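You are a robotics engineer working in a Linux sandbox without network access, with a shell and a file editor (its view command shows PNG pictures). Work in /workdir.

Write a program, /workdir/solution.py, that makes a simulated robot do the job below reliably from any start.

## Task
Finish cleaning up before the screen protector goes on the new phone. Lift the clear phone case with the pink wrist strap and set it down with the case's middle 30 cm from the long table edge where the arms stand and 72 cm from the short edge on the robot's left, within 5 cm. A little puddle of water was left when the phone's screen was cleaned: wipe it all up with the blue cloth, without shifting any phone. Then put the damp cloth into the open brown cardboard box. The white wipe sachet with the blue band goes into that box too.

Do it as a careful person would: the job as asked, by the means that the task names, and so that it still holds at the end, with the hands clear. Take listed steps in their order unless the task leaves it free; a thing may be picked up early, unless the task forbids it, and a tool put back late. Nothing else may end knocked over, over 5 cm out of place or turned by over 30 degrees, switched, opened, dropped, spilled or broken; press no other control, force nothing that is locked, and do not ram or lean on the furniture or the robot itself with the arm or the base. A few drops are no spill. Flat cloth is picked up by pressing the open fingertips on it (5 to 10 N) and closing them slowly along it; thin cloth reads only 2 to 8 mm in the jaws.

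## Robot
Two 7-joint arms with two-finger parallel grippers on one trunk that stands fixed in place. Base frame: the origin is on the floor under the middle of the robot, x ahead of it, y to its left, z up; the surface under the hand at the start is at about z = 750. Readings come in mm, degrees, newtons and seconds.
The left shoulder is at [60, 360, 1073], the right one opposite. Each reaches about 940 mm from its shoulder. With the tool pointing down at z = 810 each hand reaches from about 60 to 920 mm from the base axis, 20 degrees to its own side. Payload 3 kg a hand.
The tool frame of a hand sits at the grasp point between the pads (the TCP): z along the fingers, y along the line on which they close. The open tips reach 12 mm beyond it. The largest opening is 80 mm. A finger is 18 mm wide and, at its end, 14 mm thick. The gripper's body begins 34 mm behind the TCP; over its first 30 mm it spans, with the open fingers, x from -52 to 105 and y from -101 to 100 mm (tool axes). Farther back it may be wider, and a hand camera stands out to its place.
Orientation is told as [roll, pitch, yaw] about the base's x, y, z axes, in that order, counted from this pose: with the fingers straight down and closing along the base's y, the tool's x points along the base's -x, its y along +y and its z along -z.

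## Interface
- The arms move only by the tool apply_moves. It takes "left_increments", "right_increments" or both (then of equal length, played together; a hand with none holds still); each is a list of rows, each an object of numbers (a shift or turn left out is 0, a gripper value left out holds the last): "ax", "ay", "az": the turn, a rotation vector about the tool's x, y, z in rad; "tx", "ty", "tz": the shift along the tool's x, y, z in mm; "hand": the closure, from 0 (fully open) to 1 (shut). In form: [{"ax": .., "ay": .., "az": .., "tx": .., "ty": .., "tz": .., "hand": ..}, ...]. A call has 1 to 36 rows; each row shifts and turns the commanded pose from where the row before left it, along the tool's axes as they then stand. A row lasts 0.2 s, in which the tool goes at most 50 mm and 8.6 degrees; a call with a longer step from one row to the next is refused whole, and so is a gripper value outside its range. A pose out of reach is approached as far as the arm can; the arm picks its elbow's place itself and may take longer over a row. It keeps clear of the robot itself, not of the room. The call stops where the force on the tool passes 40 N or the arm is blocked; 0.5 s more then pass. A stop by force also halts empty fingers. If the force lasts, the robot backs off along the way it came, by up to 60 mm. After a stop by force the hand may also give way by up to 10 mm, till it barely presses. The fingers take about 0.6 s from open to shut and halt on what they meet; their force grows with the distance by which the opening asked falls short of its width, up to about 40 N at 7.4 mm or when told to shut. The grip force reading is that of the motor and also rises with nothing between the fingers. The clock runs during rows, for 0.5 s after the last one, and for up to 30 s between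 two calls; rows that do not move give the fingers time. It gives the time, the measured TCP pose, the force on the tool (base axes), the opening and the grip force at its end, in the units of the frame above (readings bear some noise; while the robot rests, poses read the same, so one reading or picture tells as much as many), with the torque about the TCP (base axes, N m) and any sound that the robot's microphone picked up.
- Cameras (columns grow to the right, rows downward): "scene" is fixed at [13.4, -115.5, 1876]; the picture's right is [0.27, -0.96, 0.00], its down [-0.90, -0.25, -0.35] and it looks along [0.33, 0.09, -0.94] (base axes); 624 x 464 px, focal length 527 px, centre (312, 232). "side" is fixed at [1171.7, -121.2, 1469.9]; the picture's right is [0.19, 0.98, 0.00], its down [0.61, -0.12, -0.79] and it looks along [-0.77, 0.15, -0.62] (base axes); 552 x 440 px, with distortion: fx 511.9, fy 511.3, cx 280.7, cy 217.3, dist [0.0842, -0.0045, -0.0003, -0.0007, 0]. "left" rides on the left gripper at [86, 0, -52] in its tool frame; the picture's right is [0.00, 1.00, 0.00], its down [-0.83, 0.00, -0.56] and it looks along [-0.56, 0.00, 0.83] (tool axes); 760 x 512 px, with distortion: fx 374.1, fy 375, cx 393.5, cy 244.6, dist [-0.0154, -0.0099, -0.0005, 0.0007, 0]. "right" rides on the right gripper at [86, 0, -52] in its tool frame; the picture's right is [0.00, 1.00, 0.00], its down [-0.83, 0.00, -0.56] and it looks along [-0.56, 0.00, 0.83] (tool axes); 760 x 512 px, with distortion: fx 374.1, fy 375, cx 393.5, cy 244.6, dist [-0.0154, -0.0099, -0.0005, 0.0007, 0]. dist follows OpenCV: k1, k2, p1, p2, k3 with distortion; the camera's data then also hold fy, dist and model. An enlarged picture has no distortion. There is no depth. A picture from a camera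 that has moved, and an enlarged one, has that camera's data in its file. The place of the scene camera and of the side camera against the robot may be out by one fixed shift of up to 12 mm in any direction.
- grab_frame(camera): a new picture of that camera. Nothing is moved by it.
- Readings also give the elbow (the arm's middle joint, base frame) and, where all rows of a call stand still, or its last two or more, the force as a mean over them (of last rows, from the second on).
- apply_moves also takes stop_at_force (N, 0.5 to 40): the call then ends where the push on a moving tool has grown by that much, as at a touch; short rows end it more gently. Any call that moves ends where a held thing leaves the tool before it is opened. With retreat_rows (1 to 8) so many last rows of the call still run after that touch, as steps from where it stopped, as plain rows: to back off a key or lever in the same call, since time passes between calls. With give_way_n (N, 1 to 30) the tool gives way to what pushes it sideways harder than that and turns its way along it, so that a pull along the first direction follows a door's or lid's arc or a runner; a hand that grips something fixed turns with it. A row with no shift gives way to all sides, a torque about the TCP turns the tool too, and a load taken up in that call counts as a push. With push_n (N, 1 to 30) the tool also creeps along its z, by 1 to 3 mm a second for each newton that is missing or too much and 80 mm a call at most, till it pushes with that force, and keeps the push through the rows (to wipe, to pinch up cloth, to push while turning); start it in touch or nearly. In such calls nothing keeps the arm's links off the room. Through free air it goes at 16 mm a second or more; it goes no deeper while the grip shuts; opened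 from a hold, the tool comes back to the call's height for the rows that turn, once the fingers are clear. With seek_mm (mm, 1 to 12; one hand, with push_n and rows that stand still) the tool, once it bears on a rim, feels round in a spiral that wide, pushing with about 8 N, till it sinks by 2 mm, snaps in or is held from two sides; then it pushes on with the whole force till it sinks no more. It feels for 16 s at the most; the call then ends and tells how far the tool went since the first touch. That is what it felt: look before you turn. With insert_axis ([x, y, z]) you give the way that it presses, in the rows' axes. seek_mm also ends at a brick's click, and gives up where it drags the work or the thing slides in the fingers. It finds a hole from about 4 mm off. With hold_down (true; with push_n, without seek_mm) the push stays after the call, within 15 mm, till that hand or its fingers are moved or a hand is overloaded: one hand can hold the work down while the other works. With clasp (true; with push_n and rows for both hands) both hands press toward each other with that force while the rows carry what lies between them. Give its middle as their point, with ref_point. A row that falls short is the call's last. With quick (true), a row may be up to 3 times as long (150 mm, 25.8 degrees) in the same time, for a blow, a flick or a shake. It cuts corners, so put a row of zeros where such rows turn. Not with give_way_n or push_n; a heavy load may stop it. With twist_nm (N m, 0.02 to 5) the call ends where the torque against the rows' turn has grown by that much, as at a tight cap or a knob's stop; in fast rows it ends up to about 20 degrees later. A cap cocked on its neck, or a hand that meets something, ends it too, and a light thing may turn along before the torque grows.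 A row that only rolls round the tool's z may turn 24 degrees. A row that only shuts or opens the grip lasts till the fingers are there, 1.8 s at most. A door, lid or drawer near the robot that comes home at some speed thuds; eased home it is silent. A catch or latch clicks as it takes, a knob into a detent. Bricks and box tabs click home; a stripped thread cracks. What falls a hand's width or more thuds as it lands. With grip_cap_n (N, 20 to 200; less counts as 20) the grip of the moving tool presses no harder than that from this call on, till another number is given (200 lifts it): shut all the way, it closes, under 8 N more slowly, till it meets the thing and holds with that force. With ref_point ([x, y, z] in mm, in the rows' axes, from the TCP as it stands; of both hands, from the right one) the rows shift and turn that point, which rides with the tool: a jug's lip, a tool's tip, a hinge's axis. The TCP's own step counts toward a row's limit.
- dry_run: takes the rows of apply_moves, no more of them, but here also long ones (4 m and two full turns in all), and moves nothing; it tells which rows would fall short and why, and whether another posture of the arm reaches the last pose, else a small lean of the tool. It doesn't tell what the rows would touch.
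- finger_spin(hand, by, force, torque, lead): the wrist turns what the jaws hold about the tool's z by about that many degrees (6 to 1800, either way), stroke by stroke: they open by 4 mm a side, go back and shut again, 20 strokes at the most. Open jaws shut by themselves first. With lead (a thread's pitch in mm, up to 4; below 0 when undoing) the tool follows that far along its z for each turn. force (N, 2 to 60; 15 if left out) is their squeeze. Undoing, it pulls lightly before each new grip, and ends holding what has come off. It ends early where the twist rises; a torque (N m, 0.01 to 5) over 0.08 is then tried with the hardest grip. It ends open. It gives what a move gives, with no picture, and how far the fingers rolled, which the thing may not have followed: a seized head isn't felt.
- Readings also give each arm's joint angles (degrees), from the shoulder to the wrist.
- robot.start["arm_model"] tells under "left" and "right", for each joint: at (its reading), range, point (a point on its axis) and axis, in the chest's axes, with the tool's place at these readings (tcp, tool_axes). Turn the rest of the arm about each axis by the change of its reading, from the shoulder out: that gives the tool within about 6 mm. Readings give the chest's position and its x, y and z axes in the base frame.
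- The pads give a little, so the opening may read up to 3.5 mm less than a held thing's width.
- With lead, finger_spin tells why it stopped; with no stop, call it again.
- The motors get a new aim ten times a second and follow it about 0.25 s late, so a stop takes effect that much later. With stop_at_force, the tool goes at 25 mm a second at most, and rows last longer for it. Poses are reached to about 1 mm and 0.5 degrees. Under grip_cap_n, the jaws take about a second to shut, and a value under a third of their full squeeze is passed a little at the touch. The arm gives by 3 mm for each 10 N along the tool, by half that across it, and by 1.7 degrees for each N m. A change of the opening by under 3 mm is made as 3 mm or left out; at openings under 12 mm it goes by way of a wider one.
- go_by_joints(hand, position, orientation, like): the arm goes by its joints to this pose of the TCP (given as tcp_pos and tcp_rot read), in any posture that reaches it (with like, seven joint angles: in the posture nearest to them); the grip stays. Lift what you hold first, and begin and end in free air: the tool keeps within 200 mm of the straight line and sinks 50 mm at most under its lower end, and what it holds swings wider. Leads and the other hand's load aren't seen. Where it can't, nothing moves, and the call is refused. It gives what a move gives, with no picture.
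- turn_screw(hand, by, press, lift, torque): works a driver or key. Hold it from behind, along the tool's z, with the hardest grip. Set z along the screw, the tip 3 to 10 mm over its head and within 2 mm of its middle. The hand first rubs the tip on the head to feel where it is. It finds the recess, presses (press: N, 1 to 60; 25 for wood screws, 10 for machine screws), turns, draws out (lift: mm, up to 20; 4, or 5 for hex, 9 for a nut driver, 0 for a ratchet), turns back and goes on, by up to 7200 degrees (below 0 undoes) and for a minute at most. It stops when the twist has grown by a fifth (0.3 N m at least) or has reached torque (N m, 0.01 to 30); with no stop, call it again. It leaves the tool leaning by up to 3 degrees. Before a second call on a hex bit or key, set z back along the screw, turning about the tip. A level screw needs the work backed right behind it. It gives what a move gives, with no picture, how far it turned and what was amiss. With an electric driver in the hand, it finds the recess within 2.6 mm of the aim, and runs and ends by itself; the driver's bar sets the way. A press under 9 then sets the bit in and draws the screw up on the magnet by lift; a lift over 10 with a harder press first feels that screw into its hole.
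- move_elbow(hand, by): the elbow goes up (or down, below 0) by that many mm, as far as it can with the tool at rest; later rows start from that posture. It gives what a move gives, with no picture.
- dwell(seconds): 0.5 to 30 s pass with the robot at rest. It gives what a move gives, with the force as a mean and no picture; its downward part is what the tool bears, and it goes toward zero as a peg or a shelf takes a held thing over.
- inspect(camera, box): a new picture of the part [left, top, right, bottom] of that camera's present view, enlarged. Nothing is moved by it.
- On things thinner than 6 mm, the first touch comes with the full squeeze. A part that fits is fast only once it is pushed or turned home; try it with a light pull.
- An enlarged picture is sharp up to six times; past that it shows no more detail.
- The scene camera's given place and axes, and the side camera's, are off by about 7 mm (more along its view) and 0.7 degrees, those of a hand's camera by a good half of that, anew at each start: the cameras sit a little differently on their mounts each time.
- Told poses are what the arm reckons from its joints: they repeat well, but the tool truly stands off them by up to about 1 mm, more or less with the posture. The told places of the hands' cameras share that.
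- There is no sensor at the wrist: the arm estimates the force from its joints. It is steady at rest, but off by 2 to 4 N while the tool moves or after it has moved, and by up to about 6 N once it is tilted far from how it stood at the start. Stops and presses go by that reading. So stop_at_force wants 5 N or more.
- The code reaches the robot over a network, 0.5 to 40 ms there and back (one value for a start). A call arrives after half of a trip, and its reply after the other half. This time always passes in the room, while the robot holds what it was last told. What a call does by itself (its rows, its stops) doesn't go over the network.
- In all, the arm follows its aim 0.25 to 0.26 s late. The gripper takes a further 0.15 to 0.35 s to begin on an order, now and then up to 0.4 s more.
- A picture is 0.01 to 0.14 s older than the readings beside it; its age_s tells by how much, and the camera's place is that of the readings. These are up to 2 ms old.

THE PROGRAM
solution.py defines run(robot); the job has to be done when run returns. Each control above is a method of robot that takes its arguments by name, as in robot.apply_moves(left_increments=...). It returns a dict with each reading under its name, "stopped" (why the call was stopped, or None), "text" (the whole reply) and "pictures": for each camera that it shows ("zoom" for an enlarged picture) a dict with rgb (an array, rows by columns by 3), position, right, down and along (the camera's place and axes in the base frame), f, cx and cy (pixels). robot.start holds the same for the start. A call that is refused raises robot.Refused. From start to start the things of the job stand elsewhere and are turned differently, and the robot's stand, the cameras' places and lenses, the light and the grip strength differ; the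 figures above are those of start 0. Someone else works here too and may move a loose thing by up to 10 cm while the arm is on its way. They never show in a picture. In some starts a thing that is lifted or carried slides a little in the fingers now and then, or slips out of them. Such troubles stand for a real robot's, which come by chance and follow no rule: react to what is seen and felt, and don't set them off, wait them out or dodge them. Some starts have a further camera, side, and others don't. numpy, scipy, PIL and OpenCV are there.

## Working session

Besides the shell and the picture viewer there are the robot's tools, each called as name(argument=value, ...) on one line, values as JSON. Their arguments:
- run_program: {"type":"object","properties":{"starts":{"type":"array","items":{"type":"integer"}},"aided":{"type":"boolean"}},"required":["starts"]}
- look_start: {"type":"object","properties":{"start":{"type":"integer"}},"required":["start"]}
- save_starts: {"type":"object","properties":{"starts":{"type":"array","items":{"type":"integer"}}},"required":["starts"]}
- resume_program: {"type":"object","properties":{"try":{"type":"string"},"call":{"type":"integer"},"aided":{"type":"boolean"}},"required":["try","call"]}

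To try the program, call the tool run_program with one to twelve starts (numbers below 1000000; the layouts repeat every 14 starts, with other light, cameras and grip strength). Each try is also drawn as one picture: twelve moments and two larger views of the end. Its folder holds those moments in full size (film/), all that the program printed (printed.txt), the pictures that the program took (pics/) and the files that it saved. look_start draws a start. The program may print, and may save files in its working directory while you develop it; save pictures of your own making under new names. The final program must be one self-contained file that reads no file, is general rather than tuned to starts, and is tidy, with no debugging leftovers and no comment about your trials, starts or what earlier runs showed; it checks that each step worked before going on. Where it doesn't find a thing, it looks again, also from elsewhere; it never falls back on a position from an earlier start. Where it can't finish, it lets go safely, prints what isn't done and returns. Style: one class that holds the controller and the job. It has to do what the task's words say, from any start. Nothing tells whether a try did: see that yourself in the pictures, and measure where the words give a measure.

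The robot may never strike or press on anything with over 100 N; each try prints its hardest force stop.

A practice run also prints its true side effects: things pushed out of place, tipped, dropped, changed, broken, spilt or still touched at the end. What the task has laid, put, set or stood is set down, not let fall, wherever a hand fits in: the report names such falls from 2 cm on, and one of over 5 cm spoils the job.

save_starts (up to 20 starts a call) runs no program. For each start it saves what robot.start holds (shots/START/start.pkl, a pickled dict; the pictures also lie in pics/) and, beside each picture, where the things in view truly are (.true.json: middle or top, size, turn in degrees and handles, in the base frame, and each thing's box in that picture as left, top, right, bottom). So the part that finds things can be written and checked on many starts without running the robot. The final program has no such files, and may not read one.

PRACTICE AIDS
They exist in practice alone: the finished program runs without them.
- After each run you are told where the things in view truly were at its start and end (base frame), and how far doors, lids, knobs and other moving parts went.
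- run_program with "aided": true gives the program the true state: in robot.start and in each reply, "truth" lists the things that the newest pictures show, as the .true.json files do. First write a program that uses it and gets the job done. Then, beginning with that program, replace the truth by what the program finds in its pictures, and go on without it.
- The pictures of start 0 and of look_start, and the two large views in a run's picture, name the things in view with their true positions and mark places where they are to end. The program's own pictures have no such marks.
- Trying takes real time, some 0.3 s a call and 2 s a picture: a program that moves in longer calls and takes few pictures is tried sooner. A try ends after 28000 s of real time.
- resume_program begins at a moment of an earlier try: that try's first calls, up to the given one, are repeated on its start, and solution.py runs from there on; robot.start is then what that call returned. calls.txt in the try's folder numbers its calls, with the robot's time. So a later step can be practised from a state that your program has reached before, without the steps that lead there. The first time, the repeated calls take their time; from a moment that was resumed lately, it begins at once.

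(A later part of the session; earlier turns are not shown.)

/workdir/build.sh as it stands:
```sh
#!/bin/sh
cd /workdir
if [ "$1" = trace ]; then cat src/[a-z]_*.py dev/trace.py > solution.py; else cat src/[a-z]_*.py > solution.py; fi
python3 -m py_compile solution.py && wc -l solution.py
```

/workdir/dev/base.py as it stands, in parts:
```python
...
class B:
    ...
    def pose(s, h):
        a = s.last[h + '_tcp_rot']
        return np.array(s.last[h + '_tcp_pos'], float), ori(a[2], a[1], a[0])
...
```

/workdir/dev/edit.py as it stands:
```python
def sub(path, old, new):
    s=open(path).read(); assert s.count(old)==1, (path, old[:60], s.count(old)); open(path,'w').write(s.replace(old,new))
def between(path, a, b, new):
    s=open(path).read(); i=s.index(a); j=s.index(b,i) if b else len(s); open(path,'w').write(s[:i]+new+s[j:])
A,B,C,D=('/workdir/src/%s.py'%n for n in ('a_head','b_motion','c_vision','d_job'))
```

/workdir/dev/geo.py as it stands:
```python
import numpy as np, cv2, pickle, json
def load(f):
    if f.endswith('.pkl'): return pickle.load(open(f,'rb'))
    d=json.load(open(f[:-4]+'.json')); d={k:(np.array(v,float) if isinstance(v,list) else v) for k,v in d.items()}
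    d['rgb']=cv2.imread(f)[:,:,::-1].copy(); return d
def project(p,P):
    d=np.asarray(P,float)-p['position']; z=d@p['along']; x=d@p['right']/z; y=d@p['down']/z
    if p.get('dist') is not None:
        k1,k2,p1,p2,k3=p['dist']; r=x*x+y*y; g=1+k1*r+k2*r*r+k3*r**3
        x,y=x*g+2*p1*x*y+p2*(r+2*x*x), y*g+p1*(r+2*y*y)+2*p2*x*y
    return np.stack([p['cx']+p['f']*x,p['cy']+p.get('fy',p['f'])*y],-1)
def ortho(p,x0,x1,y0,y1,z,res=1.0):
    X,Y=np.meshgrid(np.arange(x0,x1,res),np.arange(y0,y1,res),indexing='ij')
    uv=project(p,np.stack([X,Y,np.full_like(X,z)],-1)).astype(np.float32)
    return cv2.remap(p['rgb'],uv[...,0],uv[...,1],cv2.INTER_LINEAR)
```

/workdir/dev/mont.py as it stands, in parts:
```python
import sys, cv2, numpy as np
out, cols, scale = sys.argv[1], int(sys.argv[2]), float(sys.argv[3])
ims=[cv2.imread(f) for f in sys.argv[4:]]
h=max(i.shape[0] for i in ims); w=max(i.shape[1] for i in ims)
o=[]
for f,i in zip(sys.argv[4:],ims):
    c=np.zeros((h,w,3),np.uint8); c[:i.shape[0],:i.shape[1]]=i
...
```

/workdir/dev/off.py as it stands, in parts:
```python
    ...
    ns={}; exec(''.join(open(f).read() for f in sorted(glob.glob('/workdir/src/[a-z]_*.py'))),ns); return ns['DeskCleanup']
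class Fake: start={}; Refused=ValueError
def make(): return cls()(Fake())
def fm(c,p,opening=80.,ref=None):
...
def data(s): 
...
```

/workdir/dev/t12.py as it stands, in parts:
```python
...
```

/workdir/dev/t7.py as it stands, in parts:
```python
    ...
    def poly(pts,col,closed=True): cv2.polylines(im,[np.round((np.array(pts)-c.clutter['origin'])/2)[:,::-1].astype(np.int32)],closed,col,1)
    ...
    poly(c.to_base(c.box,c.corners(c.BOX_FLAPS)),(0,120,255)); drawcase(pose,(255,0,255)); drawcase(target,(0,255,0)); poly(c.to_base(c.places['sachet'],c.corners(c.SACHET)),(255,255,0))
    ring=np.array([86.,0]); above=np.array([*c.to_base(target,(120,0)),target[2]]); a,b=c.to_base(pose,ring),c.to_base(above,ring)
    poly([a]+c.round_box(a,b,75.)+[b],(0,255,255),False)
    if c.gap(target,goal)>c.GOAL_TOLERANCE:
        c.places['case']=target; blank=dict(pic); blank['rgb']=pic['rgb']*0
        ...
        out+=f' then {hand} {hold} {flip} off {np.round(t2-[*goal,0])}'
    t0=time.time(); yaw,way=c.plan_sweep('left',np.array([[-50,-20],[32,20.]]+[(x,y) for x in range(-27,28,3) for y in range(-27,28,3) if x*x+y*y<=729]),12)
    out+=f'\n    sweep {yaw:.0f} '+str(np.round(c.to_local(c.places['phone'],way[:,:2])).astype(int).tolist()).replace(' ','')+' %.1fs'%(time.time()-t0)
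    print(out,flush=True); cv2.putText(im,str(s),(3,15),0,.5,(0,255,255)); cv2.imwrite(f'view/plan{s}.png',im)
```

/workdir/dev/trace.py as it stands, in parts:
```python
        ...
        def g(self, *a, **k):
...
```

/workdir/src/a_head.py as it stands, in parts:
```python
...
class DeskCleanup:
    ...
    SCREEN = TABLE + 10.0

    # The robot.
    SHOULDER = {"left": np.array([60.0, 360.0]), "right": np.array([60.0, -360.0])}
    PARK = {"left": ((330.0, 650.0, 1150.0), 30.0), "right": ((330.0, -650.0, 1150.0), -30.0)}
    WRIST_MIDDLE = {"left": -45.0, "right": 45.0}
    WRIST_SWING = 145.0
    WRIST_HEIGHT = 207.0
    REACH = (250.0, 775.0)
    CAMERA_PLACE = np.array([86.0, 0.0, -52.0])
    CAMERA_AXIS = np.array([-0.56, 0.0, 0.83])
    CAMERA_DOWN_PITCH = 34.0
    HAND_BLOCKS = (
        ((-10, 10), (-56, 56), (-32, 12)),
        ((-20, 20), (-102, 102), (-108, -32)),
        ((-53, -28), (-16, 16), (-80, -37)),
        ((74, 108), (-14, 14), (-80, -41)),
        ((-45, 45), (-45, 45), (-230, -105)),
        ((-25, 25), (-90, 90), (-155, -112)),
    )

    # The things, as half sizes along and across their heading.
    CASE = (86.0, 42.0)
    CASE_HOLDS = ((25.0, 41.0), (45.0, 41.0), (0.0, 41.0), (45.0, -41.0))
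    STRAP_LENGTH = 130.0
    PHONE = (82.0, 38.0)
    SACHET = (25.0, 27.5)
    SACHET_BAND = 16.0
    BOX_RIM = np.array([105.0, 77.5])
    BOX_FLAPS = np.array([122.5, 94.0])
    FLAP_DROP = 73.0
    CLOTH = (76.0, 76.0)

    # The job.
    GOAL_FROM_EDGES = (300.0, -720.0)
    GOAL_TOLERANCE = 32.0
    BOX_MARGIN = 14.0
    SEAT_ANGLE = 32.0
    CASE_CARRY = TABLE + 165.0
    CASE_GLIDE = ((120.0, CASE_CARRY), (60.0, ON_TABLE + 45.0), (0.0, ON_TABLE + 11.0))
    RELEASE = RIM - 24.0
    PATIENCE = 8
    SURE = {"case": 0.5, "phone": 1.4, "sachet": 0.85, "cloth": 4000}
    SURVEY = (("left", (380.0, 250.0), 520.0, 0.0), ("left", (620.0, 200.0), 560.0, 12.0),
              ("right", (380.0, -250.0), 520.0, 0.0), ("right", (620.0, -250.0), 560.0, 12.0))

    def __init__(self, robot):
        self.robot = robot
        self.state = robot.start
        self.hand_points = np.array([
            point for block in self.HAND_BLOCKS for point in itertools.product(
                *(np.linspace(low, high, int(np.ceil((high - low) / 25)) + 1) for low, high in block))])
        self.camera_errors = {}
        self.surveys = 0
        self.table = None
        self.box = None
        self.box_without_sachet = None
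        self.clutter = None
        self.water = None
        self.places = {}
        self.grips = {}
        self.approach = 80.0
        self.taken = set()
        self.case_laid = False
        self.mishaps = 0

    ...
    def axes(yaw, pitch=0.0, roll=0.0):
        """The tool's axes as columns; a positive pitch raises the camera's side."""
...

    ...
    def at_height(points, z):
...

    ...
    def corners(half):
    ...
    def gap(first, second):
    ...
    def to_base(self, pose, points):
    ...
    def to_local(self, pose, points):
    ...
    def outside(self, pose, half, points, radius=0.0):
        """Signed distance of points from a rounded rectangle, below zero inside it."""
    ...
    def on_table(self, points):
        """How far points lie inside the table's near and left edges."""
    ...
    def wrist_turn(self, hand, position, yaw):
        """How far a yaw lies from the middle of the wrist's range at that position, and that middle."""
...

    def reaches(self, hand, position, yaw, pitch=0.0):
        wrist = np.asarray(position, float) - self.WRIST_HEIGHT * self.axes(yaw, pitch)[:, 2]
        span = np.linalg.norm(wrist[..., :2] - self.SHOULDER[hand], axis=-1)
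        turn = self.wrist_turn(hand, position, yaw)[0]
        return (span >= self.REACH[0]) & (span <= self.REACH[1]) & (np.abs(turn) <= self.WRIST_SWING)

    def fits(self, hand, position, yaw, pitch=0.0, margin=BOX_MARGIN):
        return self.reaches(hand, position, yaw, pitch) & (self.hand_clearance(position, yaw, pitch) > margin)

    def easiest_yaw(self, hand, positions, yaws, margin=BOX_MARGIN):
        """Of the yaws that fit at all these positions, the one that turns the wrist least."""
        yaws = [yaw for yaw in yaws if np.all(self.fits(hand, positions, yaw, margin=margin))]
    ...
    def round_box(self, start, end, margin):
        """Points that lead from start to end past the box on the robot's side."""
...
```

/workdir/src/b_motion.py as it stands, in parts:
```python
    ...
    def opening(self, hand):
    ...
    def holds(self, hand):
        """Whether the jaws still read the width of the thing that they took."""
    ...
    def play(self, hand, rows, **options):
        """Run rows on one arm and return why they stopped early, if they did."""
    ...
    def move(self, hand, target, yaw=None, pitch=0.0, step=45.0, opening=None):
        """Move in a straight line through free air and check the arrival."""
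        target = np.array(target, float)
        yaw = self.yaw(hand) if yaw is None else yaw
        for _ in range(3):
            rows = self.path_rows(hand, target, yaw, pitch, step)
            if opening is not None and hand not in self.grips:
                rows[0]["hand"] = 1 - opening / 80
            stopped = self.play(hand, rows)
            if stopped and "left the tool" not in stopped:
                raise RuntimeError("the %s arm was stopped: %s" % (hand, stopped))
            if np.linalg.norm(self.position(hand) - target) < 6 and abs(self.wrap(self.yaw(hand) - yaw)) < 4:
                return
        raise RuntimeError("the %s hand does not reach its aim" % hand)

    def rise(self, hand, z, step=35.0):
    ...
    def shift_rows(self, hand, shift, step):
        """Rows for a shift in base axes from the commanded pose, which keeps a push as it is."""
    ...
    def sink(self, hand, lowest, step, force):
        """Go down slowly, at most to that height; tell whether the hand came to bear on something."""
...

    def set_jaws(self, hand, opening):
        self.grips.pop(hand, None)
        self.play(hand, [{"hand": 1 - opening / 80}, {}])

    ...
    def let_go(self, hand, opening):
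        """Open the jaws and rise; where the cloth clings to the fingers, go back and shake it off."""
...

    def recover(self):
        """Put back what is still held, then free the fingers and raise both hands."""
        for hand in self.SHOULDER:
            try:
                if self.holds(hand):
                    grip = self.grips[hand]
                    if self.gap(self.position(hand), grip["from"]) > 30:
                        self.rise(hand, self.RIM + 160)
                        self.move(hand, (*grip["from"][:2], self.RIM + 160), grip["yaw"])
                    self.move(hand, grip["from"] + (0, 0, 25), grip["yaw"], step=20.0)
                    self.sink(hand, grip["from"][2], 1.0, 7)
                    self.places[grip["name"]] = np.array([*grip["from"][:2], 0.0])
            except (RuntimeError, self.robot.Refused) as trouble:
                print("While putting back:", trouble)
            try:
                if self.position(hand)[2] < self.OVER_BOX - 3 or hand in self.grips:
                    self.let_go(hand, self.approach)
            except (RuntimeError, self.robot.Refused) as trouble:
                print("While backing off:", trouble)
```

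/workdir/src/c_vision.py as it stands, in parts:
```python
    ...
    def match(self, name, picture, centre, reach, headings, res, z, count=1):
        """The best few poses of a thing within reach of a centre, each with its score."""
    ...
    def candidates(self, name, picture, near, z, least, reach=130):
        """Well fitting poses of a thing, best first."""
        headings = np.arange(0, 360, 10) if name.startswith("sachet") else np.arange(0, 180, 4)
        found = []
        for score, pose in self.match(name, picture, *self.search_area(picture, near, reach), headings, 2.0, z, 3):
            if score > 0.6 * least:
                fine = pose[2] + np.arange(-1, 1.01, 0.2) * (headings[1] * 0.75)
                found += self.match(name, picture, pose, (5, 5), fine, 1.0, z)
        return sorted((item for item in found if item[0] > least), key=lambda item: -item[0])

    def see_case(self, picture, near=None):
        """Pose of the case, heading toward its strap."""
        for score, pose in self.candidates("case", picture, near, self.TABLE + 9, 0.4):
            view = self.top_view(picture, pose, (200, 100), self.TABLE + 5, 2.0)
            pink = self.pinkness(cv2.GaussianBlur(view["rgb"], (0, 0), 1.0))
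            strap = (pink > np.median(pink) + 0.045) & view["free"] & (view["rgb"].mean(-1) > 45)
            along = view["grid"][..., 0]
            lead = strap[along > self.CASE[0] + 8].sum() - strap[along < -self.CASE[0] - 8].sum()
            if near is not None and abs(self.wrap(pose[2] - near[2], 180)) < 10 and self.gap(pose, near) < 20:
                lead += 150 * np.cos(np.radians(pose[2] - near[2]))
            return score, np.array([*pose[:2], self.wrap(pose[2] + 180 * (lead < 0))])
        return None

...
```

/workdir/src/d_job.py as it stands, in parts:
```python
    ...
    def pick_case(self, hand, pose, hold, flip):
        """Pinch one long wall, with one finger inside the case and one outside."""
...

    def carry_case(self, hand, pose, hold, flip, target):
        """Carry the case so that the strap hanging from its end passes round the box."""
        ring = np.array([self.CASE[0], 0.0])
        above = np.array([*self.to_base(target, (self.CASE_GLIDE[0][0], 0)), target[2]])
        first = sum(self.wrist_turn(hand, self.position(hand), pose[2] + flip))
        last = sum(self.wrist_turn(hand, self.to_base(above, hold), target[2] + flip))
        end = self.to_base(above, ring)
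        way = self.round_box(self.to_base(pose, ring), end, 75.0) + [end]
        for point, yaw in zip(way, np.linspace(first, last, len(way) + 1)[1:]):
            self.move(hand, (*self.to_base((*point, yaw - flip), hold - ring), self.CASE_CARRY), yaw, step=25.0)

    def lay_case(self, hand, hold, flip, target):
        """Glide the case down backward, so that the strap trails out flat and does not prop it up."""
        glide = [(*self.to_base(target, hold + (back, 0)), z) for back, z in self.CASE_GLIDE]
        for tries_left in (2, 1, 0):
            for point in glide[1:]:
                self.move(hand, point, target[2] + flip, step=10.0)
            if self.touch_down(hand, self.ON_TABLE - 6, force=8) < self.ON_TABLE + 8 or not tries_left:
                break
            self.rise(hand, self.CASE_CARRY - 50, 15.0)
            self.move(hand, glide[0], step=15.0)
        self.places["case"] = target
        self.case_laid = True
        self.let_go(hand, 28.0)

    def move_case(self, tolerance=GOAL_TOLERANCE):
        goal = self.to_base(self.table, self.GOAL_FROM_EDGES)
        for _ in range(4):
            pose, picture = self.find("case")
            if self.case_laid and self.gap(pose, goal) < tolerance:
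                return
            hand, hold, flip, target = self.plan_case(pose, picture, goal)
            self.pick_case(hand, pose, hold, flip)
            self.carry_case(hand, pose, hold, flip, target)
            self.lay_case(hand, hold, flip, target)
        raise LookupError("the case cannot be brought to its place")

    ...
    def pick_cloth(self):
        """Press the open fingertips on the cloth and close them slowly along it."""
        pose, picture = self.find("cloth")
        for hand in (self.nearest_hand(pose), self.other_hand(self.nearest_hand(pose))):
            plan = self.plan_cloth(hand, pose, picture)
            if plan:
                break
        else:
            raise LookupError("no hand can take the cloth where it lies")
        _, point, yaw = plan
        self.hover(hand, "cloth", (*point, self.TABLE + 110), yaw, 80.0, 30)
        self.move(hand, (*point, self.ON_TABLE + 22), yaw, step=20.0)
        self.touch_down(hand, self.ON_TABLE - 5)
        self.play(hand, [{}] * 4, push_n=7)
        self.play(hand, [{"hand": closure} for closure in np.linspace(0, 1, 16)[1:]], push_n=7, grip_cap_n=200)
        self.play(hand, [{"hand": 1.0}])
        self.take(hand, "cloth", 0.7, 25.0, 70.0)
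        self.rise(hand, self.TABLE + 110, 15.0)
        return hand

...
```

```bash
cd /workdir && cat > dev/t13.py <<'EOF'
from off import *
import itertools
c=make()
for s in (14,16,18,21,24,27):
    d,T=data(s); ph=T['sachet']['new phone']['centre']; c.table=np.array([ph[0]-200,ph[1]+300,0]); p=fm(c,load(f'{d}/case.pkl')); g=T['case']['clear phone case']
    near=np.array([*g['centre'][:2],g['yaw']+90]); R=[]
    for a,b in itertools.product((80,81,82,83,84),(38.5,39.5,40.5)):
        c.CASE=(a+1,b+1); sc,pose=c.match('case',p,near,(8,8),near[2]+np.arange(-1,1.1,1),1.0,c.TABLE+10)[0]; R.append((round(float(sc),2),a,b,np.round(c.to_local(near,pose[:2])).tolist()))
    print(s,sorted(R)[::-1][:3])
    R=[]; p=fm(c,load(f'{d}/phone.pkl')); near=np.array([*ph[:2],0.])
    for a,b in itertools.product((79,80,81,82,83),(36.5,37.5,38.5)):
        c.PHONE=(a,b); sc,pose=c.match('phone',p,near,(8,8),near[2]+np.arange(-1,1.1,1),1.0,c.SCREEN)[0]; R.append((round(float(sc),2),a,b,np.round(c.to_local(near,pose[:2])).tolist()))
    print('   phone',sorted(R)[::-1][:3])
EOF
python3 dev/t13.py
```

```text
14 [(0.89, 84, 39.5, [-2.0, 2.0]), (0.89, 83, 39.5, [-2.0, 2.0]), (0.87, 84, 38.5, [-1.0, 1.0])]
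   phone [(0.79, 81, 37.5, [0.0, 2.0]), (0.79, 81, 36.5, [0.0, 4.0]), (0.79, 80, 36.5, [0.0, 4.0])]
16 [(0.82, 84, 40.5, [1.0, 5.0]), (0.77, 84, 39.5, [1.0, 5.0]), (0.74, 83, 40.5, [1.0, 5.0])]
   phone [(0.82, 83, 38.5, [6.0, 3.0]), (0.82, 83, 37.5, [6.0, 3.0]), (0.8, 82, 38.5, [6.0, 3.0])]
18 [(0.9, 82, 38.5, [1.0, 5.0]), (0.89, 81, 38.5, [1.0, 5.0]), (0.88, 83, 38.5, [1.0, 5.0])]
   phone [(0.78, 79, 36.5, [3.0, 3.0]), (0.76, 80, 36.5, [3.0, 3.0]), (0.73, 81, 36.5, [3.0, 3.0])]
21 [(0.89, 82, 38.5, [6.0, -2.0]), (0.89, 81, 38.5, [5.0, -2.0]), (0.87, 83, 38.5, [6.0, -2.0])]
   phone [(0.74, 79, 36.5, [2.0, -5.0]), (0.73, 80, 36.5, [2.0, -5.0]), (0.7, 79, 37.5, [2.0, -4.0])]
24 [(0.91, 84, 39.5, [-4.0, -3.0]), (0.89, 83, 39.5, [-5.0, -3.0]), (0.88, 84, 40.5, [-4.0, -3.0])]
   phone [(0.77, 81, 36.5, [-5.0, 1.0]), (0.76, 82, 36.5, [-5.0, 1.0]), (0.76, 81, 37.5, [-5.0, 1.0])]
27 [(0.89, 82, 38.5, [3.0, -5.0]), (0.88, 83, 38.5, [4.0, -6.0]), (0.88, 82, 39.5, [3.0, -5.0])]
   phone [(0.73, 79, 36.5, [-1.0, -7.0]), (0.72, 80, 36.5, [0.0, -7.0]), (0.71, 81, 36.5, [0.0, -7.0])]
```

```bash
cd /workdir && python3 - <<'EOF'
exec(open('dev/edit.py').read())
sub(A,'CASE = (86.0, 42.0)','CASE = (83.5, 40.3)')
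sub(A,'((25.0, 41.0), (45.0, 41.0), (0.0, 41.0), (45.0, -41.0))','((25.0, 39.5), (45.0, 39.5), (0.0, 39.5), (45.0, -39.5))')
sub(A,'PHONE = (82.0, 38.0)','PHONE = (81.0, 37.2)')
sub(A,'"case": 0.5,','"case": 0.65,')
sub(C,'self.TABLE + 9, 0.4)','self.TABLE + 10, 0.48)')
EOF
sed -i 's/TABLE+9/TABLE+10/' dev/t12.py; python3 dev/t12.py; sed -n 48,54p runs/020_start12/calls.txt | tr '\n' ';'; grep -n -B3 -A4 " 123\.\| 122\." runs/020_start8/calls.txt | tr '\n' ';'
cat > solution.py <<'EOF'
import numpy as np
def run(robot):
    s = robot.start
    def p(t, r): print(t, r['clock'], r['left_tcp_pos'], r['left_tcp_rot'], 'F', r['left_contact_force'], 'J', r['left_joint angles'], r['left_opening'], str(r.get('stopped'))[:200])
    p('start', s)
    if s['left_tcp_pos'][2] > 900:
        print([(j['range']) for j in s['arm_model']['left']['joints']] if 'arm_model' in s and 'joints' in s['arm_model']['left'] else str(s.get('arm_model'))[:900])
        r = robot.apply_moves(left_increments=[{'tz': 10}] * 3); p('down', r); print(r['text'][:600])
        r = robot.go_by_joints(hand='left', position=[450, 400, 1150], orientation=[0, 0, 0], like=[6.3, -15.5, 4.6, 123.2, 1.3, 72.3, 10.3]); p('joints', r); print(r['text'][:300])
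    else:
        for i in range(6):
            r = robot.apply_moves(left_increments=[{'tz': 0.5}, {}, {}]); p('press', r)
        for i in range(5):
            r = robot.apply_moves(left_increments=[{'hand': 0.2 * i + k / 15} for k in (1, 2, 3)]); p('close', r)
        r = robot.apply_moves(left_increments=[{'tz': -10}] * 6); p('lift', r)
EOF
```

```text
12 019 [ 627.  229. 1040.] [(0.71, [623.0, 232.0, 137.0]), (0.42, [647.0, 209.0, 137.0]), (0.37, [597.0, 256.0, 137.0])]
12 024 [ 620.  232. 1039.] [(0.7, [622.0, 232.0, 137.0]), (0.4, [647.0, 209.0, 137.0]), (0.37, [597.0, 256.0, 137.0])]
12 027 [ 617.  234. 1038.] [(0.7, [621.0, 233.0, 137.0]), (0.42, [645.0, 211.0, 137.0]), (0.36, [595.0, 257.0, 137.0])]
12 031 [582. 324. 886.] [(0.5, [627.0, 229.0, 137.0]), (0.31, [601.0, 254.0, 137.0]), (0.29, [675.0, 290.0, 137.0])]
12 038 [ 627.  226. 1039.] [(0.71, [622.0, 232.0, 137.0]), (0.42, [647.0, 209.0, 137.0]), (0.37, [597.0, 256.0, 137.0])]
12 043 [ 626.  226. 1224.] [(0.81, [622.0, 232.0, 137.0]), (0.44, [647.0, 208.0, 136.0]), (0.4, [597.0, 255.0, 137.0])]
10 019 [ 620.  285. 1040.] [(0.77, [621.0, 286.0, 137.0]), (0.43, [646.0, 263.0, 137.0]), (0.39, [594.0, 311.0, 137.0])]
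10 022 [ 616.  288. 1040.] [(0.76, [625.0, 284.0, 137.0]), (0.44, [651.0, 260.0, 137.0]), (0.39, [601.0, 307.0, 137.0])]
10 026 [600. 356. 886.] [(0.37, [622.0, 290.0, 137.0]), (0.28, [647.0, 267.0, 137.0]), (0.28, [681.0, 339.0, 137.0])]
48 104.4 s grab_frame;49 107.3 s apply_moves;50 107.3 s grab_frame;51 110.0 s apply_moves;52 110.7 s apply_moves;53 111.4 s apply_moves;54 112.1 s apply_moves;53-53 115.4 s apply_moves;54-54 115.4 s grab_frame;55-55 117.0 s apply_moves;56:56 122.1 s apply_moves;57:57 123.2 s apply_moves;58-58 124.2 s apply_moves;59-59 126.9 s apply_moves;60-60 129.1 s apply_moves;61-61 130.8 s apply_moves;
```

resume_program(try="020_start8", call=56)

```text
start 8: the program ran to its end; ended at 141 s after 12 calls; force stops 2, the hardest at 40 N; side effects: cloth is still touched; cloth was laid on the spill, not wiped over it; picture: runs/021_start8/film.png
truly, at the start (base frame, mm): clear phone case middle [572.0, 234.0, 758.0], turned -133.0 degrees; clear middle patch top [500.0, -370.0, 750.0], turned -90.0 degrees; wet wipe sachet middle [291.0, -172.0, 751.0], turned 104.0 degrees; open cardboard box middle [542.0, -120.0, 815.0], turned -178.0 degrees; microfibre cloth middle [344.0, 218.0, 751.0], its own corners [[262.0, 288.0, 751.0], [274.0, 141.0, 751.0], [421.0, 149.0, 751.0], [409.0, 296.0, 751.0]], 100% lying open; screen protector middle [536.0, 254.0, 751.0], turned -170.0 degrees; backing film middle [540.0, 255.0, 751.0], turned -170.0 degrees; paper sleeve middle [534.0, 269.0, 752.0]; strap collar middle [647.0, 158.0, 756.0], turned to -0.8 degrees (shut -95.0, open 95.0); wrist strap middle [643.0, 103.0, 754.0]; new phone middle [400.0, 50.0, 755.0], turned -90.0 degrees
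truly, at the end (base frame, mm): clear phone case middle [501.0, -372.0, 756.0], turned -110.0 degrees; clear middle patch top [500.0, -370.0, 750.0], turned -90.0 degrees; wet wipe sachet middle [291.0, -172.0, 751.0], turned 104.0 degrees; open cardboard box middle [542.0, -120.0, 815.0], turned -178.0 degrees; microfibre cloth middle [342.0, 218.0, 781.0], its own corners [[315.0, 299.0, 751.0], [306.0, 152.0, 751.0], [376.0, 150.0, 761.0], [351.0, 278.0, 751.0]], 36% lying open; new phone middle [400.0, 50.0, 755.0], turned -90.0 degrees; paper sleeve middle [534.0, 269.0, 753.0]; screen protector middle [537.0, 254.0, 752.0], turned -171.0 degrees; backing film middle [540.0, 255.0, 751.0], turned -171.0 degrees; star card middle [359.0, -613.0, 751.0], turned -90.0 degrees; trapezium card middle [336.0, -591.0, 750.0], turned -86.0 degrees; square card middle [300.0, -708.0, 750.0], turned -80.0 degrees; circle card middle [400.0, -603.0, 750.0], turned -90.0 degrees; clear wrapper middle [433.0, -683.0, 752.0]; triangle card middle [419.0, -581.0, 751.0], turned -54.0 degrees; card holder middle [461.0, -557.0, 752.0], turned -92.0 degrees
truly, parts that move: strap collar turns from -95 (shut) to 95 (open) degrees: -0.8 at the start, -5.3 to 94.9 on the way, -0.5 at the end
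start 122.1 [345.0, 218.3, 763.4] [0.1, -0.2, -86.4] F [-0.9, -1.6, 1.1] J [25.4, 15.0, -0.1, 167.1, -4.1, -2.2, -57.1] 80.1 stopped in row 23 (left hand): the force on the tool changed by as much as was asked; the commanded pose now lies on the row's line, as far along as the tool got
press 123.2 [345.0, 218.3, 763.4] [0.1, -0.2, -86.4] F [-1.1, -1.6, 0.4] J [25.3, 15.0, -0.1, 167.1, -4.1, -2.2, -57.1] 80.1 None
press 124.3 [345.1, 218.2, 763.3] [0.0, -0.2, -86.4] F [-2.0, 1.8, 11.3] J [25.2, 15.0, 0.0, 167.0, -4.1, -2.1, -57.1] 80.1 None
press 125.2 [345.6, 218.2, 763.5] [0.0, -0.1, -86.4] F [-0.5, -0.4, 1.2] J [25.3, 15.0, -0.1, 167.0, -4.1, -2.1, -57.1] 80.1 stopped in row 2 (left hand): the force on the tool passed its limit at 40 N (the readings are from after the stop); the commanded pose is now the measured one
press 127.1 [345.3, 218.3, 763.8] [-0.2, -0.1, -86.5] F [-1.5, -1.3, 0.0] J [24.9, 14.8, 0.2, 166.9, -4.2, -1.6, -57.1] 80.1 None
press 127.8 [345.9, 218.0, 763.7] [0.0, -0.2, -86.4] F [0.7, -0.2, 0.4] J [25.2, 15.0, 0.0, 166.9, -4.2, -2.0, -57.1] 80.1 stopped in row 2 (left hand): the force on the tool passed its limit at 40 N (the readings are from after the stop); the commanded pose is now the measured one
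press 128.9 [345.9, 218.0, 763.7] [0.0, -0.2, -86.4] F [0.6, -0.8, 0.4] J [25.2, 14.9, 0.0, 166.9, -4.2, -2.0, -57.1] 80.1 None
close 130.9 [345.6, 217.9, 763.7] [0.0, -0.1, -86.5] F [1.1, -0.6, 0.1] J [25.3, 14.9, -0.1, 166.9, -4.2, -1.9, -57.1] 63.0 None
close 132.8 [346.3, 218.2, 763.4] [0.0, 0.0, -86.5] F [-2.5, 1.7, 12.5] J [25.5, 15.0, -0.4, 166.8, -4.2, -1.9, -57.1] 46.9 None
close 134.8 [345.9, 218.3, 763.4] [0.0, 0.0, -86.5] F [-0.9, -0.5, 4.5] J [25.7, 15.0, -0.5, 166.9, -4.2, -1.9, -57.0] 31.8 None
close 136.7 [345.9, 218.1, 763.4] [0.0, 0.0, -86.5] F [-0.6, -0.1, 2.8] J [25.8, 15.0, -0.5, 166.9, -4.2, -1.9, -57.0] 15.0 None
close 138.2 [346.0, 218.2, 763.8] [0.0, -0.2, -86.4] F [-0.5, -0.4, 0.4] J [24.9, 14.9, 0.2, 166.9, -4.2, -2.0, -57.1] 1.8 None
lift 140.6 [346.8, 218.6, 823.9] [0.0, -0.3, -86.5] F [-0.3, 0.0, -1.0] J [19.8, -1.4, 6.8, 170.0, 1.9, 11.2, -61.7] 1.8 None
```

resume_program(try="020_start12", call=53)

```text
start 12: the program ran to its end; ended at 116 s after 2 calls; force stops 0; side effects: none; picture: runs/022_start12/film.png
truly, at the start (base frame, mm): clear phone case middle [622.0, 234.0, 758.0], turned -133.0 degrees; clear middle patch top [550.0, -370.0, 750.0], turned -90.0 degrees; wet wipe sachet middle [376.0, -163.0, 751.0], turned -157.0 degrees; open cardboard box middle [595.0, -132.0, 815.0], turned -88.0 degrees; microfibre cloth middle [394.0, 218.0, 751.0], its own corners [[312.0, 288.0, 751.0], [324.0, 141.0, 751.0], [471.0, 149.0, 751.0], [459.0, 296.0, 751.0]], 100% lying open; screen protector middle [586.0, 254.0, 751.0], turned -170.0 degrees; backing film middle [590.0, 255.0, 751.0], turned -170.0 degrees; paper sleeve middle [584.0, 269.0, 752.0]; strap collar middle [697.0, 158.0, 756.0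], turned to -0.8 degrees (shut -95.0, open 95.0); wrist strap middle [693.0, 103.0, 754.0]; silicone phone case middle [850.0, 225.0, 755.0], turned -9.0 degrees; blue phone middle [850.0, 225.0, 755.0], turned -9.0 degrees; new phone middle [450.0, 50.0, 755.0], turned -90.0 degrees; new phone volume up key middle [498.0, 12.0, 756.0], slid to -0.0 (shut 0.0, open 1.0)
truly, at the end (base frame, mm): clear phone case middle [622.0, 234.0, 758.0], turned -133.0 degrees; clear middle patch top [550.0, -370.0, 750.0], turned -90.0 degrees; wet wipe sachet middle [376.0, -163.0, 751.0], turned -157.0 degrees; open cardboard box middle [595.0, -132.0, 815.0], turned -88.0 degrees; microfibre cloth middle [394.0, 218.0, 751.0], its own corners [[312.0, 288.0, 751.0], [324.0, 141.0, 751.0], [471.0, 149.0, 751.0], [459.0, 296.0, 751.0]], 100% lying open; square card middle [350.0, -708.0, 750.0], turned -80.0 degrees; trapezium card middle [386.0, -591.0, 750.0], turned -86.0 degrees; star card middle [409.0, -613.0, 751.0], turned -90.0 degrees; circle card middle [450.0, -603.0, 750.0], turned -90.0 degrees; clear wrapper middle [483.0, -683.0, 752.0]; triangle card middle [469.0, -581.0, 751.0], turned -54.0 degrees; paper sleeve middle [584.0, 269.0, 752.0]; screen protector middle [586.0, 254.0, 751.0], turned -170.0 degrees; backing film middle [590.0, 255.0, 751.0], turned -170.0 degrees; card holder middle [511.0, -557.0, 752.0], turned -92.0 degrees
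truly, parts that move: strap collar turns from -95 (shut) to 95 (open) degrees: -0.8 at the start, -0.8 to -0.8 on the way, -0.8 at the end; new phone volume up key slides from 0 (shut) to 1 (open) mm: -0 at the start, -0 to -0 on the way, -0 at the end; new phone volume down key slides from 0 (shut) to 1 (open) mm: -0 at the start, -0 to -0 on the way, -0 at the end; new phone power key slides from 0 (shut) to 1 (open) mm: -0 at the start, -0 to -0 on the way, -0 at the end
start 111.4 [670.5, 226.6, 1088.0] [0.3, 34.5, 0.1] F [-2.0, -1.4, 1.8] J [9.9, 67.7, -3.2, 5.3, 11.4, 140.8, 14.5] 79.6 None
{'left': {'at': [8.22, 2.15, 6.22, 106.1, -0.23, 71.79, 14.53], 'range': [[-164.0, 164.0], [-99.0, 99.0], [-164.0, 164.0], [6.0, 174.0], [-164.0, 164.0], [-33.0, 179.0], [-209.0, 119.0]], 'point': [[60.0, 360.0, 0.0], [60.0, 360.0, 0.0], [71.7, 358.3, 315.8], [151.6, 337.7, 312.7], [529.7, 240.2, 270.9], [529.7, 240.2, 270.9], [614.9, 218.2, 163.9]], 'axis': [[0.0, 0.0, -1.0], [0.143, 0.9897, 0.0], [-0.0371, 0.0054, -0.9993], [0.2493, 0.9684, -0.0041], [-0.9195, 0.238, 0.3129], [0.2505, 0.9681, -0.0002], [0.0003, 0.0001, 1.0]], 'slides': [False, False, False, False, False, False, False], 'tcp': [614.8, 218.2, 63.9], 'tool_axes': [[-1.0, -0.0004, 0.0003], [-0.0004, 1.0, -0.0001], [-0.0003, -0.0001, -1.0]]}, 'right': {'at': [5.38, -14.64, 4.93, 127.17, 1.39, 67.36, 9.69], 'range': [[-164.0, 164.0], [-99.0, 99.0], [-164.0, 164.0], [6.0, 174.0], [-164.0, 164.0], [-33.0, 179.0], [-209.0, 119.
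down 112.1 [670.6, 226.3, 1086.8] [0.0, 35.1, -0.1] F [-1.7, -1.4, 1.5] J [10.4, 67.4, -11.0, 6.4, 18.8, 140.7, 13.8] 79.6 None
clock: 112.1
left_tcp_pos: [670.6, 226.3, 1086.8]
left_tcp_rot: [0.0, 35.1, -0.1]
left_contact_force: [-1.7, -1.4, 1.5]
left_ft_torque: [0.22, -0.1, 0.14]
left_opening: 79.6
left_grip_force: 0.0
left_joint angles: [10.4, 67.4, -11.0, 6.4, 18.8, 140.7, 13.8]
left_elbow: [380.0, 317.2, 1119.9]
left hand out of reach, approached as far as the arm can: row 1 (row 1: joint 4 at its end (1 is at the shoulder); short by 9.0 mm and 0.0 degrees)
right_tcp_pos: [329.2, -648.8, 1150.4]
right_tcp_rot: [-0.2, 0.0, -30.2]
right_contact_force: [-0.3, -1.0, 1.3]
right_ft_torque: [-0.06, -0.11, 0.2]
right_open
joints 116.5 [450.0, 399.9, 1150.0] [-0.1, 0.1, -0.1] F [-0.7, -0.4, -0.1] J [1.0, -30.3, -5.7, 136.7, -3.0, 73.6, -3.2] 79.6 None
clock: 116.5
left_tcp_pos: [450.0, 399.9, 1150.0]
left_tcp_rot: [-0.1, 0.1, -0.1]
left_contact_force: [-0.7, -0.4, -0.1]
left_ft_torque: [0.25, -0.11, 0.18]
left_opening: 79.6
left_grip_force: 0.1
left_joint angles: [1.0, -30.3, -5.7, 136.7, -3.0, 73.6, -3.2]
left_elbow: [-27.8, 370.0, 1386.9]
right
```

```bash
cd /workdir && python3 - <<'EOF'
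exec(open('dev/edit.py').read())
sub(A,'''    REACH = (250.0, 775.0)
''','''    WRIST_OFFSET = 88.0
    SHOULDER_HEIGHT = 1073.0
    REACH = (250.0, 698.0)
''')
between(A,'    def reaches','    def fits','''    def reaches(self, hand, position, yaw, pitch=0.0):
        """Whether the arm takes this pose without folding up, stretching out or overturning its wrist."""
        fingers = self.axes(yaw, pitch)[:, 2]
        arm = np.asarray(position, float) - self.WRIST_HEIGHT * fingers - (*self.SHOULDER[hand], self.SHOULDER_HEIGHT)
        along = arm @ fingers
        aside = np.linalg.norm(arm - along[..., None] * fingers, axis=-1)
        return ((np.linalg.norm(arm[..., :2], axis=-1) >= self.REACH[0])
                & (np.hypot(along, aside - self.WRIST_OFFSET) <= self.REACH[1])
                & (np.abs(self.wrist_turn(hand, position, yaw)[0]) <= self.WRIST_SWING))

''')
sub(A,'''        self.camera_errors = {}
''','''        self.postures = {hand: list(self.state[hand + "_joint angles"]) for hand in self.SHOULDER}
        self.stuck = set()
        self.camera_errors = {}
''')
sub(B,'''        raise RuntimeError("the %s hand does not reach its aim" % hand)
''','''        self.stuck.add(hand)
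        raise RuntimeError("the %s hand does not reach its aim" % hand)
''')
sub(B,'''    def set_jaws(self''','''    def press(self, hand, force):
        """Deepen a touch in tiny steps until the hand bears on it with about that force."""
        resting = min(self.state[hand + "_contact_force"][2], 2.0)
        for _ in range(12):
            if self.state[hand + "_contact_force"][2] > resting + force:
                break
            self.play(hand, self.shift_rows(hand, (0, 0, -0.3), 1) + [{}])

    def set_jaws(self''')
between(B,'    def recover',None,'''    def put_back(self, hand):
        """Return a held thing to where it was taken."""
        if self.holds(hand):
            grip = self.grips[hand]
            if self.gap(self.position(hand), grip["from"]) > 30:
                self.rise(hand, self.RIM + 160)
                self.move(hand, (*grip["from"][:2], self.RIM + 160), grip["yaw"])
            self.move(hand, grip["from"] + (0, 0, 25), grip["yaw"], step=20.0)
            self.sink(hand, grip["from"][2], 1.0, 7)
            self.places[grip["name"]] = np.array([*grip["from"][:2], 0.0])

    def back_off(self, hand):
        if self.position(hand)[2] < self.OVER_BOX - 3 or hand in self.grips:
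            self.let_go(hand, self.approach)

    def unwind(self, hand):
        """Bring an arm that has run into a joint's limit back to an easy posture."""
        if hand in self.stuck:
            self.play(hand, self.shift_rows(hand, (0, 0, max(self.RIM + 130 - self.position(hand)[2], 0)), 25.0))
            self.state = self.robot.go_by_joints(hand=hand, position=[450.0, self.SHOULDER[hand][1], 1150.0],
                                                 orientation=[0.0, 0.0, 0.0], like=self.postures[hand])
            self.stuck.remove(hand)

    def recover(self):
        """Put back what is still held, then free the fingers and raise both hands."""
        for hand, action in itertools.product(self.SHOULDER, (self.put_back, self.back_off, self.unwind)):
            try:
                action(hand)
            except (RuntimeError, self.robot.Refused) as trouble:
                print("While recovering:", trouble)

''')
sub(C,'''                found += self.match(name, picture, pose, (5, 5), fine, 1.0, z)
''','''                depths = (0, -7, 7) if name == "case" else (0,)
                found.append(max((self.match(name, picture, pose, (5, 5), fine, 1.0, z + depth)[0] for depth in depths),
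                                 key=lambda item: item[0]))
''')
sub(D,'''        self.play(hand, [{}] * 4, push_n=7)
        self.play(hand, [{"hand": closure} for closure in np.linspace(0, 1, 16)[1:]], push_n=7, grip_cap_n=200)
        self.play(hand, [{"hand": 1.0}])
''','''        self.press(hand, 4.0 + self.mishaps)
        for _ in range(3):
            closures = np.arange(1.0, 1 - self.opening(hand) / 80, -0.065)[::-1]
            if not self.play(hand, [{"hand": closure} for closure in closures] + [{"hand": 1.0}], grip_cap_n=200):
                break
''')
between(D,'    def carry_case','    def lay_case','''    def plan_carry(self, hand, pose, hold, flip, target):
        """Way points that lead the hanging strap round the box and keep the case over the bare table."""
        ring = np.array([self.CASE[0], 0.0])
        above = np.array([*self.to_base(target, (self.CASE_GLIDE[0][0], 0)), target[2]])
        first, last = (sum(self.wrist_turn(hand, self.to_base(end, hold), end[2] + flip)) for end in (pose, above))
        turns = self.round_box(self.to_base(pose, ring), self.to_base(above, ring), 72.0)
        way = []
        for point, even in zip(turns, np.linspace(first, last, len(turns) + 2)[1:]):
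            options = []
            for yaw in even + np.arange(-120, 121, 10):
                middle, grip = self.to_base((*point, yaw - flip), (-ring, hold - ring))
                position = self.at_height(grip, self.CASE_CARRY)
                risk = (max(120 - self.on_table(middle), 0) ** 2 + 3 * abs(yaw - even)
                        + max(90 - self.outside(self.box, self.BOX_RIM, middle), 0) ** 2)
                options.append((not self.reaches(hand, position, yaw), risk, position, yaw))
            way.append(min(options, key=lambda option: option[:2])[2:])
        return way + [(self.at_height(self.to_base(above, hold), self.CASE_CARRY), last)]

''')
sub(D,'''            self.pick_case(hand, pose, hold, flip)
            self.carry_case(hand, pose, hold, flip, target)
''','''            way = self.plan_carry(hand, pose, hold, flip, target)
            self.pick_case(hand, pose, hold, flip)
            for position, yaw in way:
                self.move(hand, position, yaw, step=25.0)
''')
sub('dev/off.py',"class Fake: start={};","class Fake: start={'left_joint angles':[0]*7,'right_joint angles':[0]*7};")
s=open('dev/t7.py').read()
i=s.index("    ring=np.array"); j=s.index("    if c.gap(target")
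s=s[:i]+'''    way=[(c.at_height(c.to_base(pose,hold),915),pose[2]+flip)]+c.plan_carry(hand,pose,hold,flip,target); way=[(p,sum(c.wrist_turn(hand,p,y))) for p,y in way]; e=[];b=[];r=[]
    for (p0,y0),(p1,y1) in zip(way,way[1:]):
        for u in np.linspace(0,1,12):
            p=p0+(p1-p0)*u; y=y0+(y1-y0)*u; m=c.to_base((*p[:2],y-flip),-hold); e.append(c.on_table(m)); b.append(c.outside(c.box,c.BOX_RIM,m)); r.append(c.outside(c.box,c.BOX_RIM,c.to_base((*m,y-flip),(84,0))))
        poly([m,c.to_base((*m,y-flip),(84,0))],(0,255,255),False); poly(c.to_base((*m,y-flip),c.corners(c.CASE)),(0,130,130))
    out+=f' edge {min(e):.0f} box {min(b):.0f} ring {min(r):.0f} yaws {[round(y) for _,y in way]}'
'''+s[j:]
i=s.index("    t0=time.time(); yaw,way"); j=s.index("    print(out")
open('dev/t7.py','w').write(s[:i]+s[j:])
EOF
./build.sh; (python3 dev/t7.py 14 15 16 17 18 19 20 > /tmp/a.txt 2>&1 & python3 dev/t7.py 21 22 23 24 25 26 27 > /tmp/b.txt 2>&1; wait); cat /tmp/a.txt /tmp/b.txt; python3 dev/mont.py view/m1.png 4 0.65 view/plan{14..27}.png
```

```text
1301 solution.py
14 left [45.  39.5] 0 off [   0.    0. -180.] 2.0s edge 114 box 34 ring 74 yaws [-43, -89, -134, -180]
15 right [ 45.  -39.5] 0 off [  0.   0. -50.] 2.0s edge 115 box 84 ring 73 yaws [-43, -45, -46, -48, -50]
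16 right [ 45.  -39.5] 0 off [  0.   0. -10.] 1.9s edge 61 box 45 ring 69 yaws [-43, -37, 240, -53, -17, -10]
17 left [ 45.  -39.5] 0 off [  -7.   14. -160.] 1.5s edge 112 box 39 ring 70 yaws [-43, -82, -121, -160]
18 left [45.  39.5] 0 off [ -7.  21. 160.] 1.5s edge 115 box 43 ring 75 yaws [-43, -121, -200]
19 left [ 45.  -39.5] 0 off [   0.    0. -150.] 1.9s edge 113 box 54 ring 70 yaws [-42, -78, -114, -150]
20 left [ 45.  -39.5] 0 off [   0.    0. -140.] 1.6s edge 117 box 68 ring 73 yaws [-43, -75, -88, -140]
21 left [ 45.  -39.5] 0 off [   7.   14. -140.] 1.9s edge 111 box 48 ring 71 yaws [-43, -75, -108, -140]
22 right [ 45.  -39.5] 0 off [  0.   0. -50.] 2.0s edge 66 box 47 ring 69 yaws [-42, -44, 244, -58, -50]
23 right [ 45.  -39.5] 0 off [  0.   0. -40.] 1.9s edge 115 box 86 ring 73 yaws [-43, -42, -41, -41, -40]
24 left [ 45.  -39.5] 0 off [ -14.    7. -150.] 1.4s edge 114 box 6 ring 71 yaws [-43, -80, -106, -233, -150]
25 left [ 0.  39.5] 0 off [-165.   71.  -10.] 1.6s edge 115 box 103 ring 73 yaws [-43, -37, -30, -23, -17, -10] then right [25.  39.5] 180 off [  0.   0. -50.]
26 right [ 45.  -39.5] 0 off [0. 0. 0.] 1.8s edge 115 box 93 ring 72 yaws [-43, -35, -36, -17, -9, 0]
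27 left [ 45.  -39.5] 0 off [   0.    0. -150.] 1.7s edge 111 box 49 ring 70 yaws [-42, -78, -114, -150]
```

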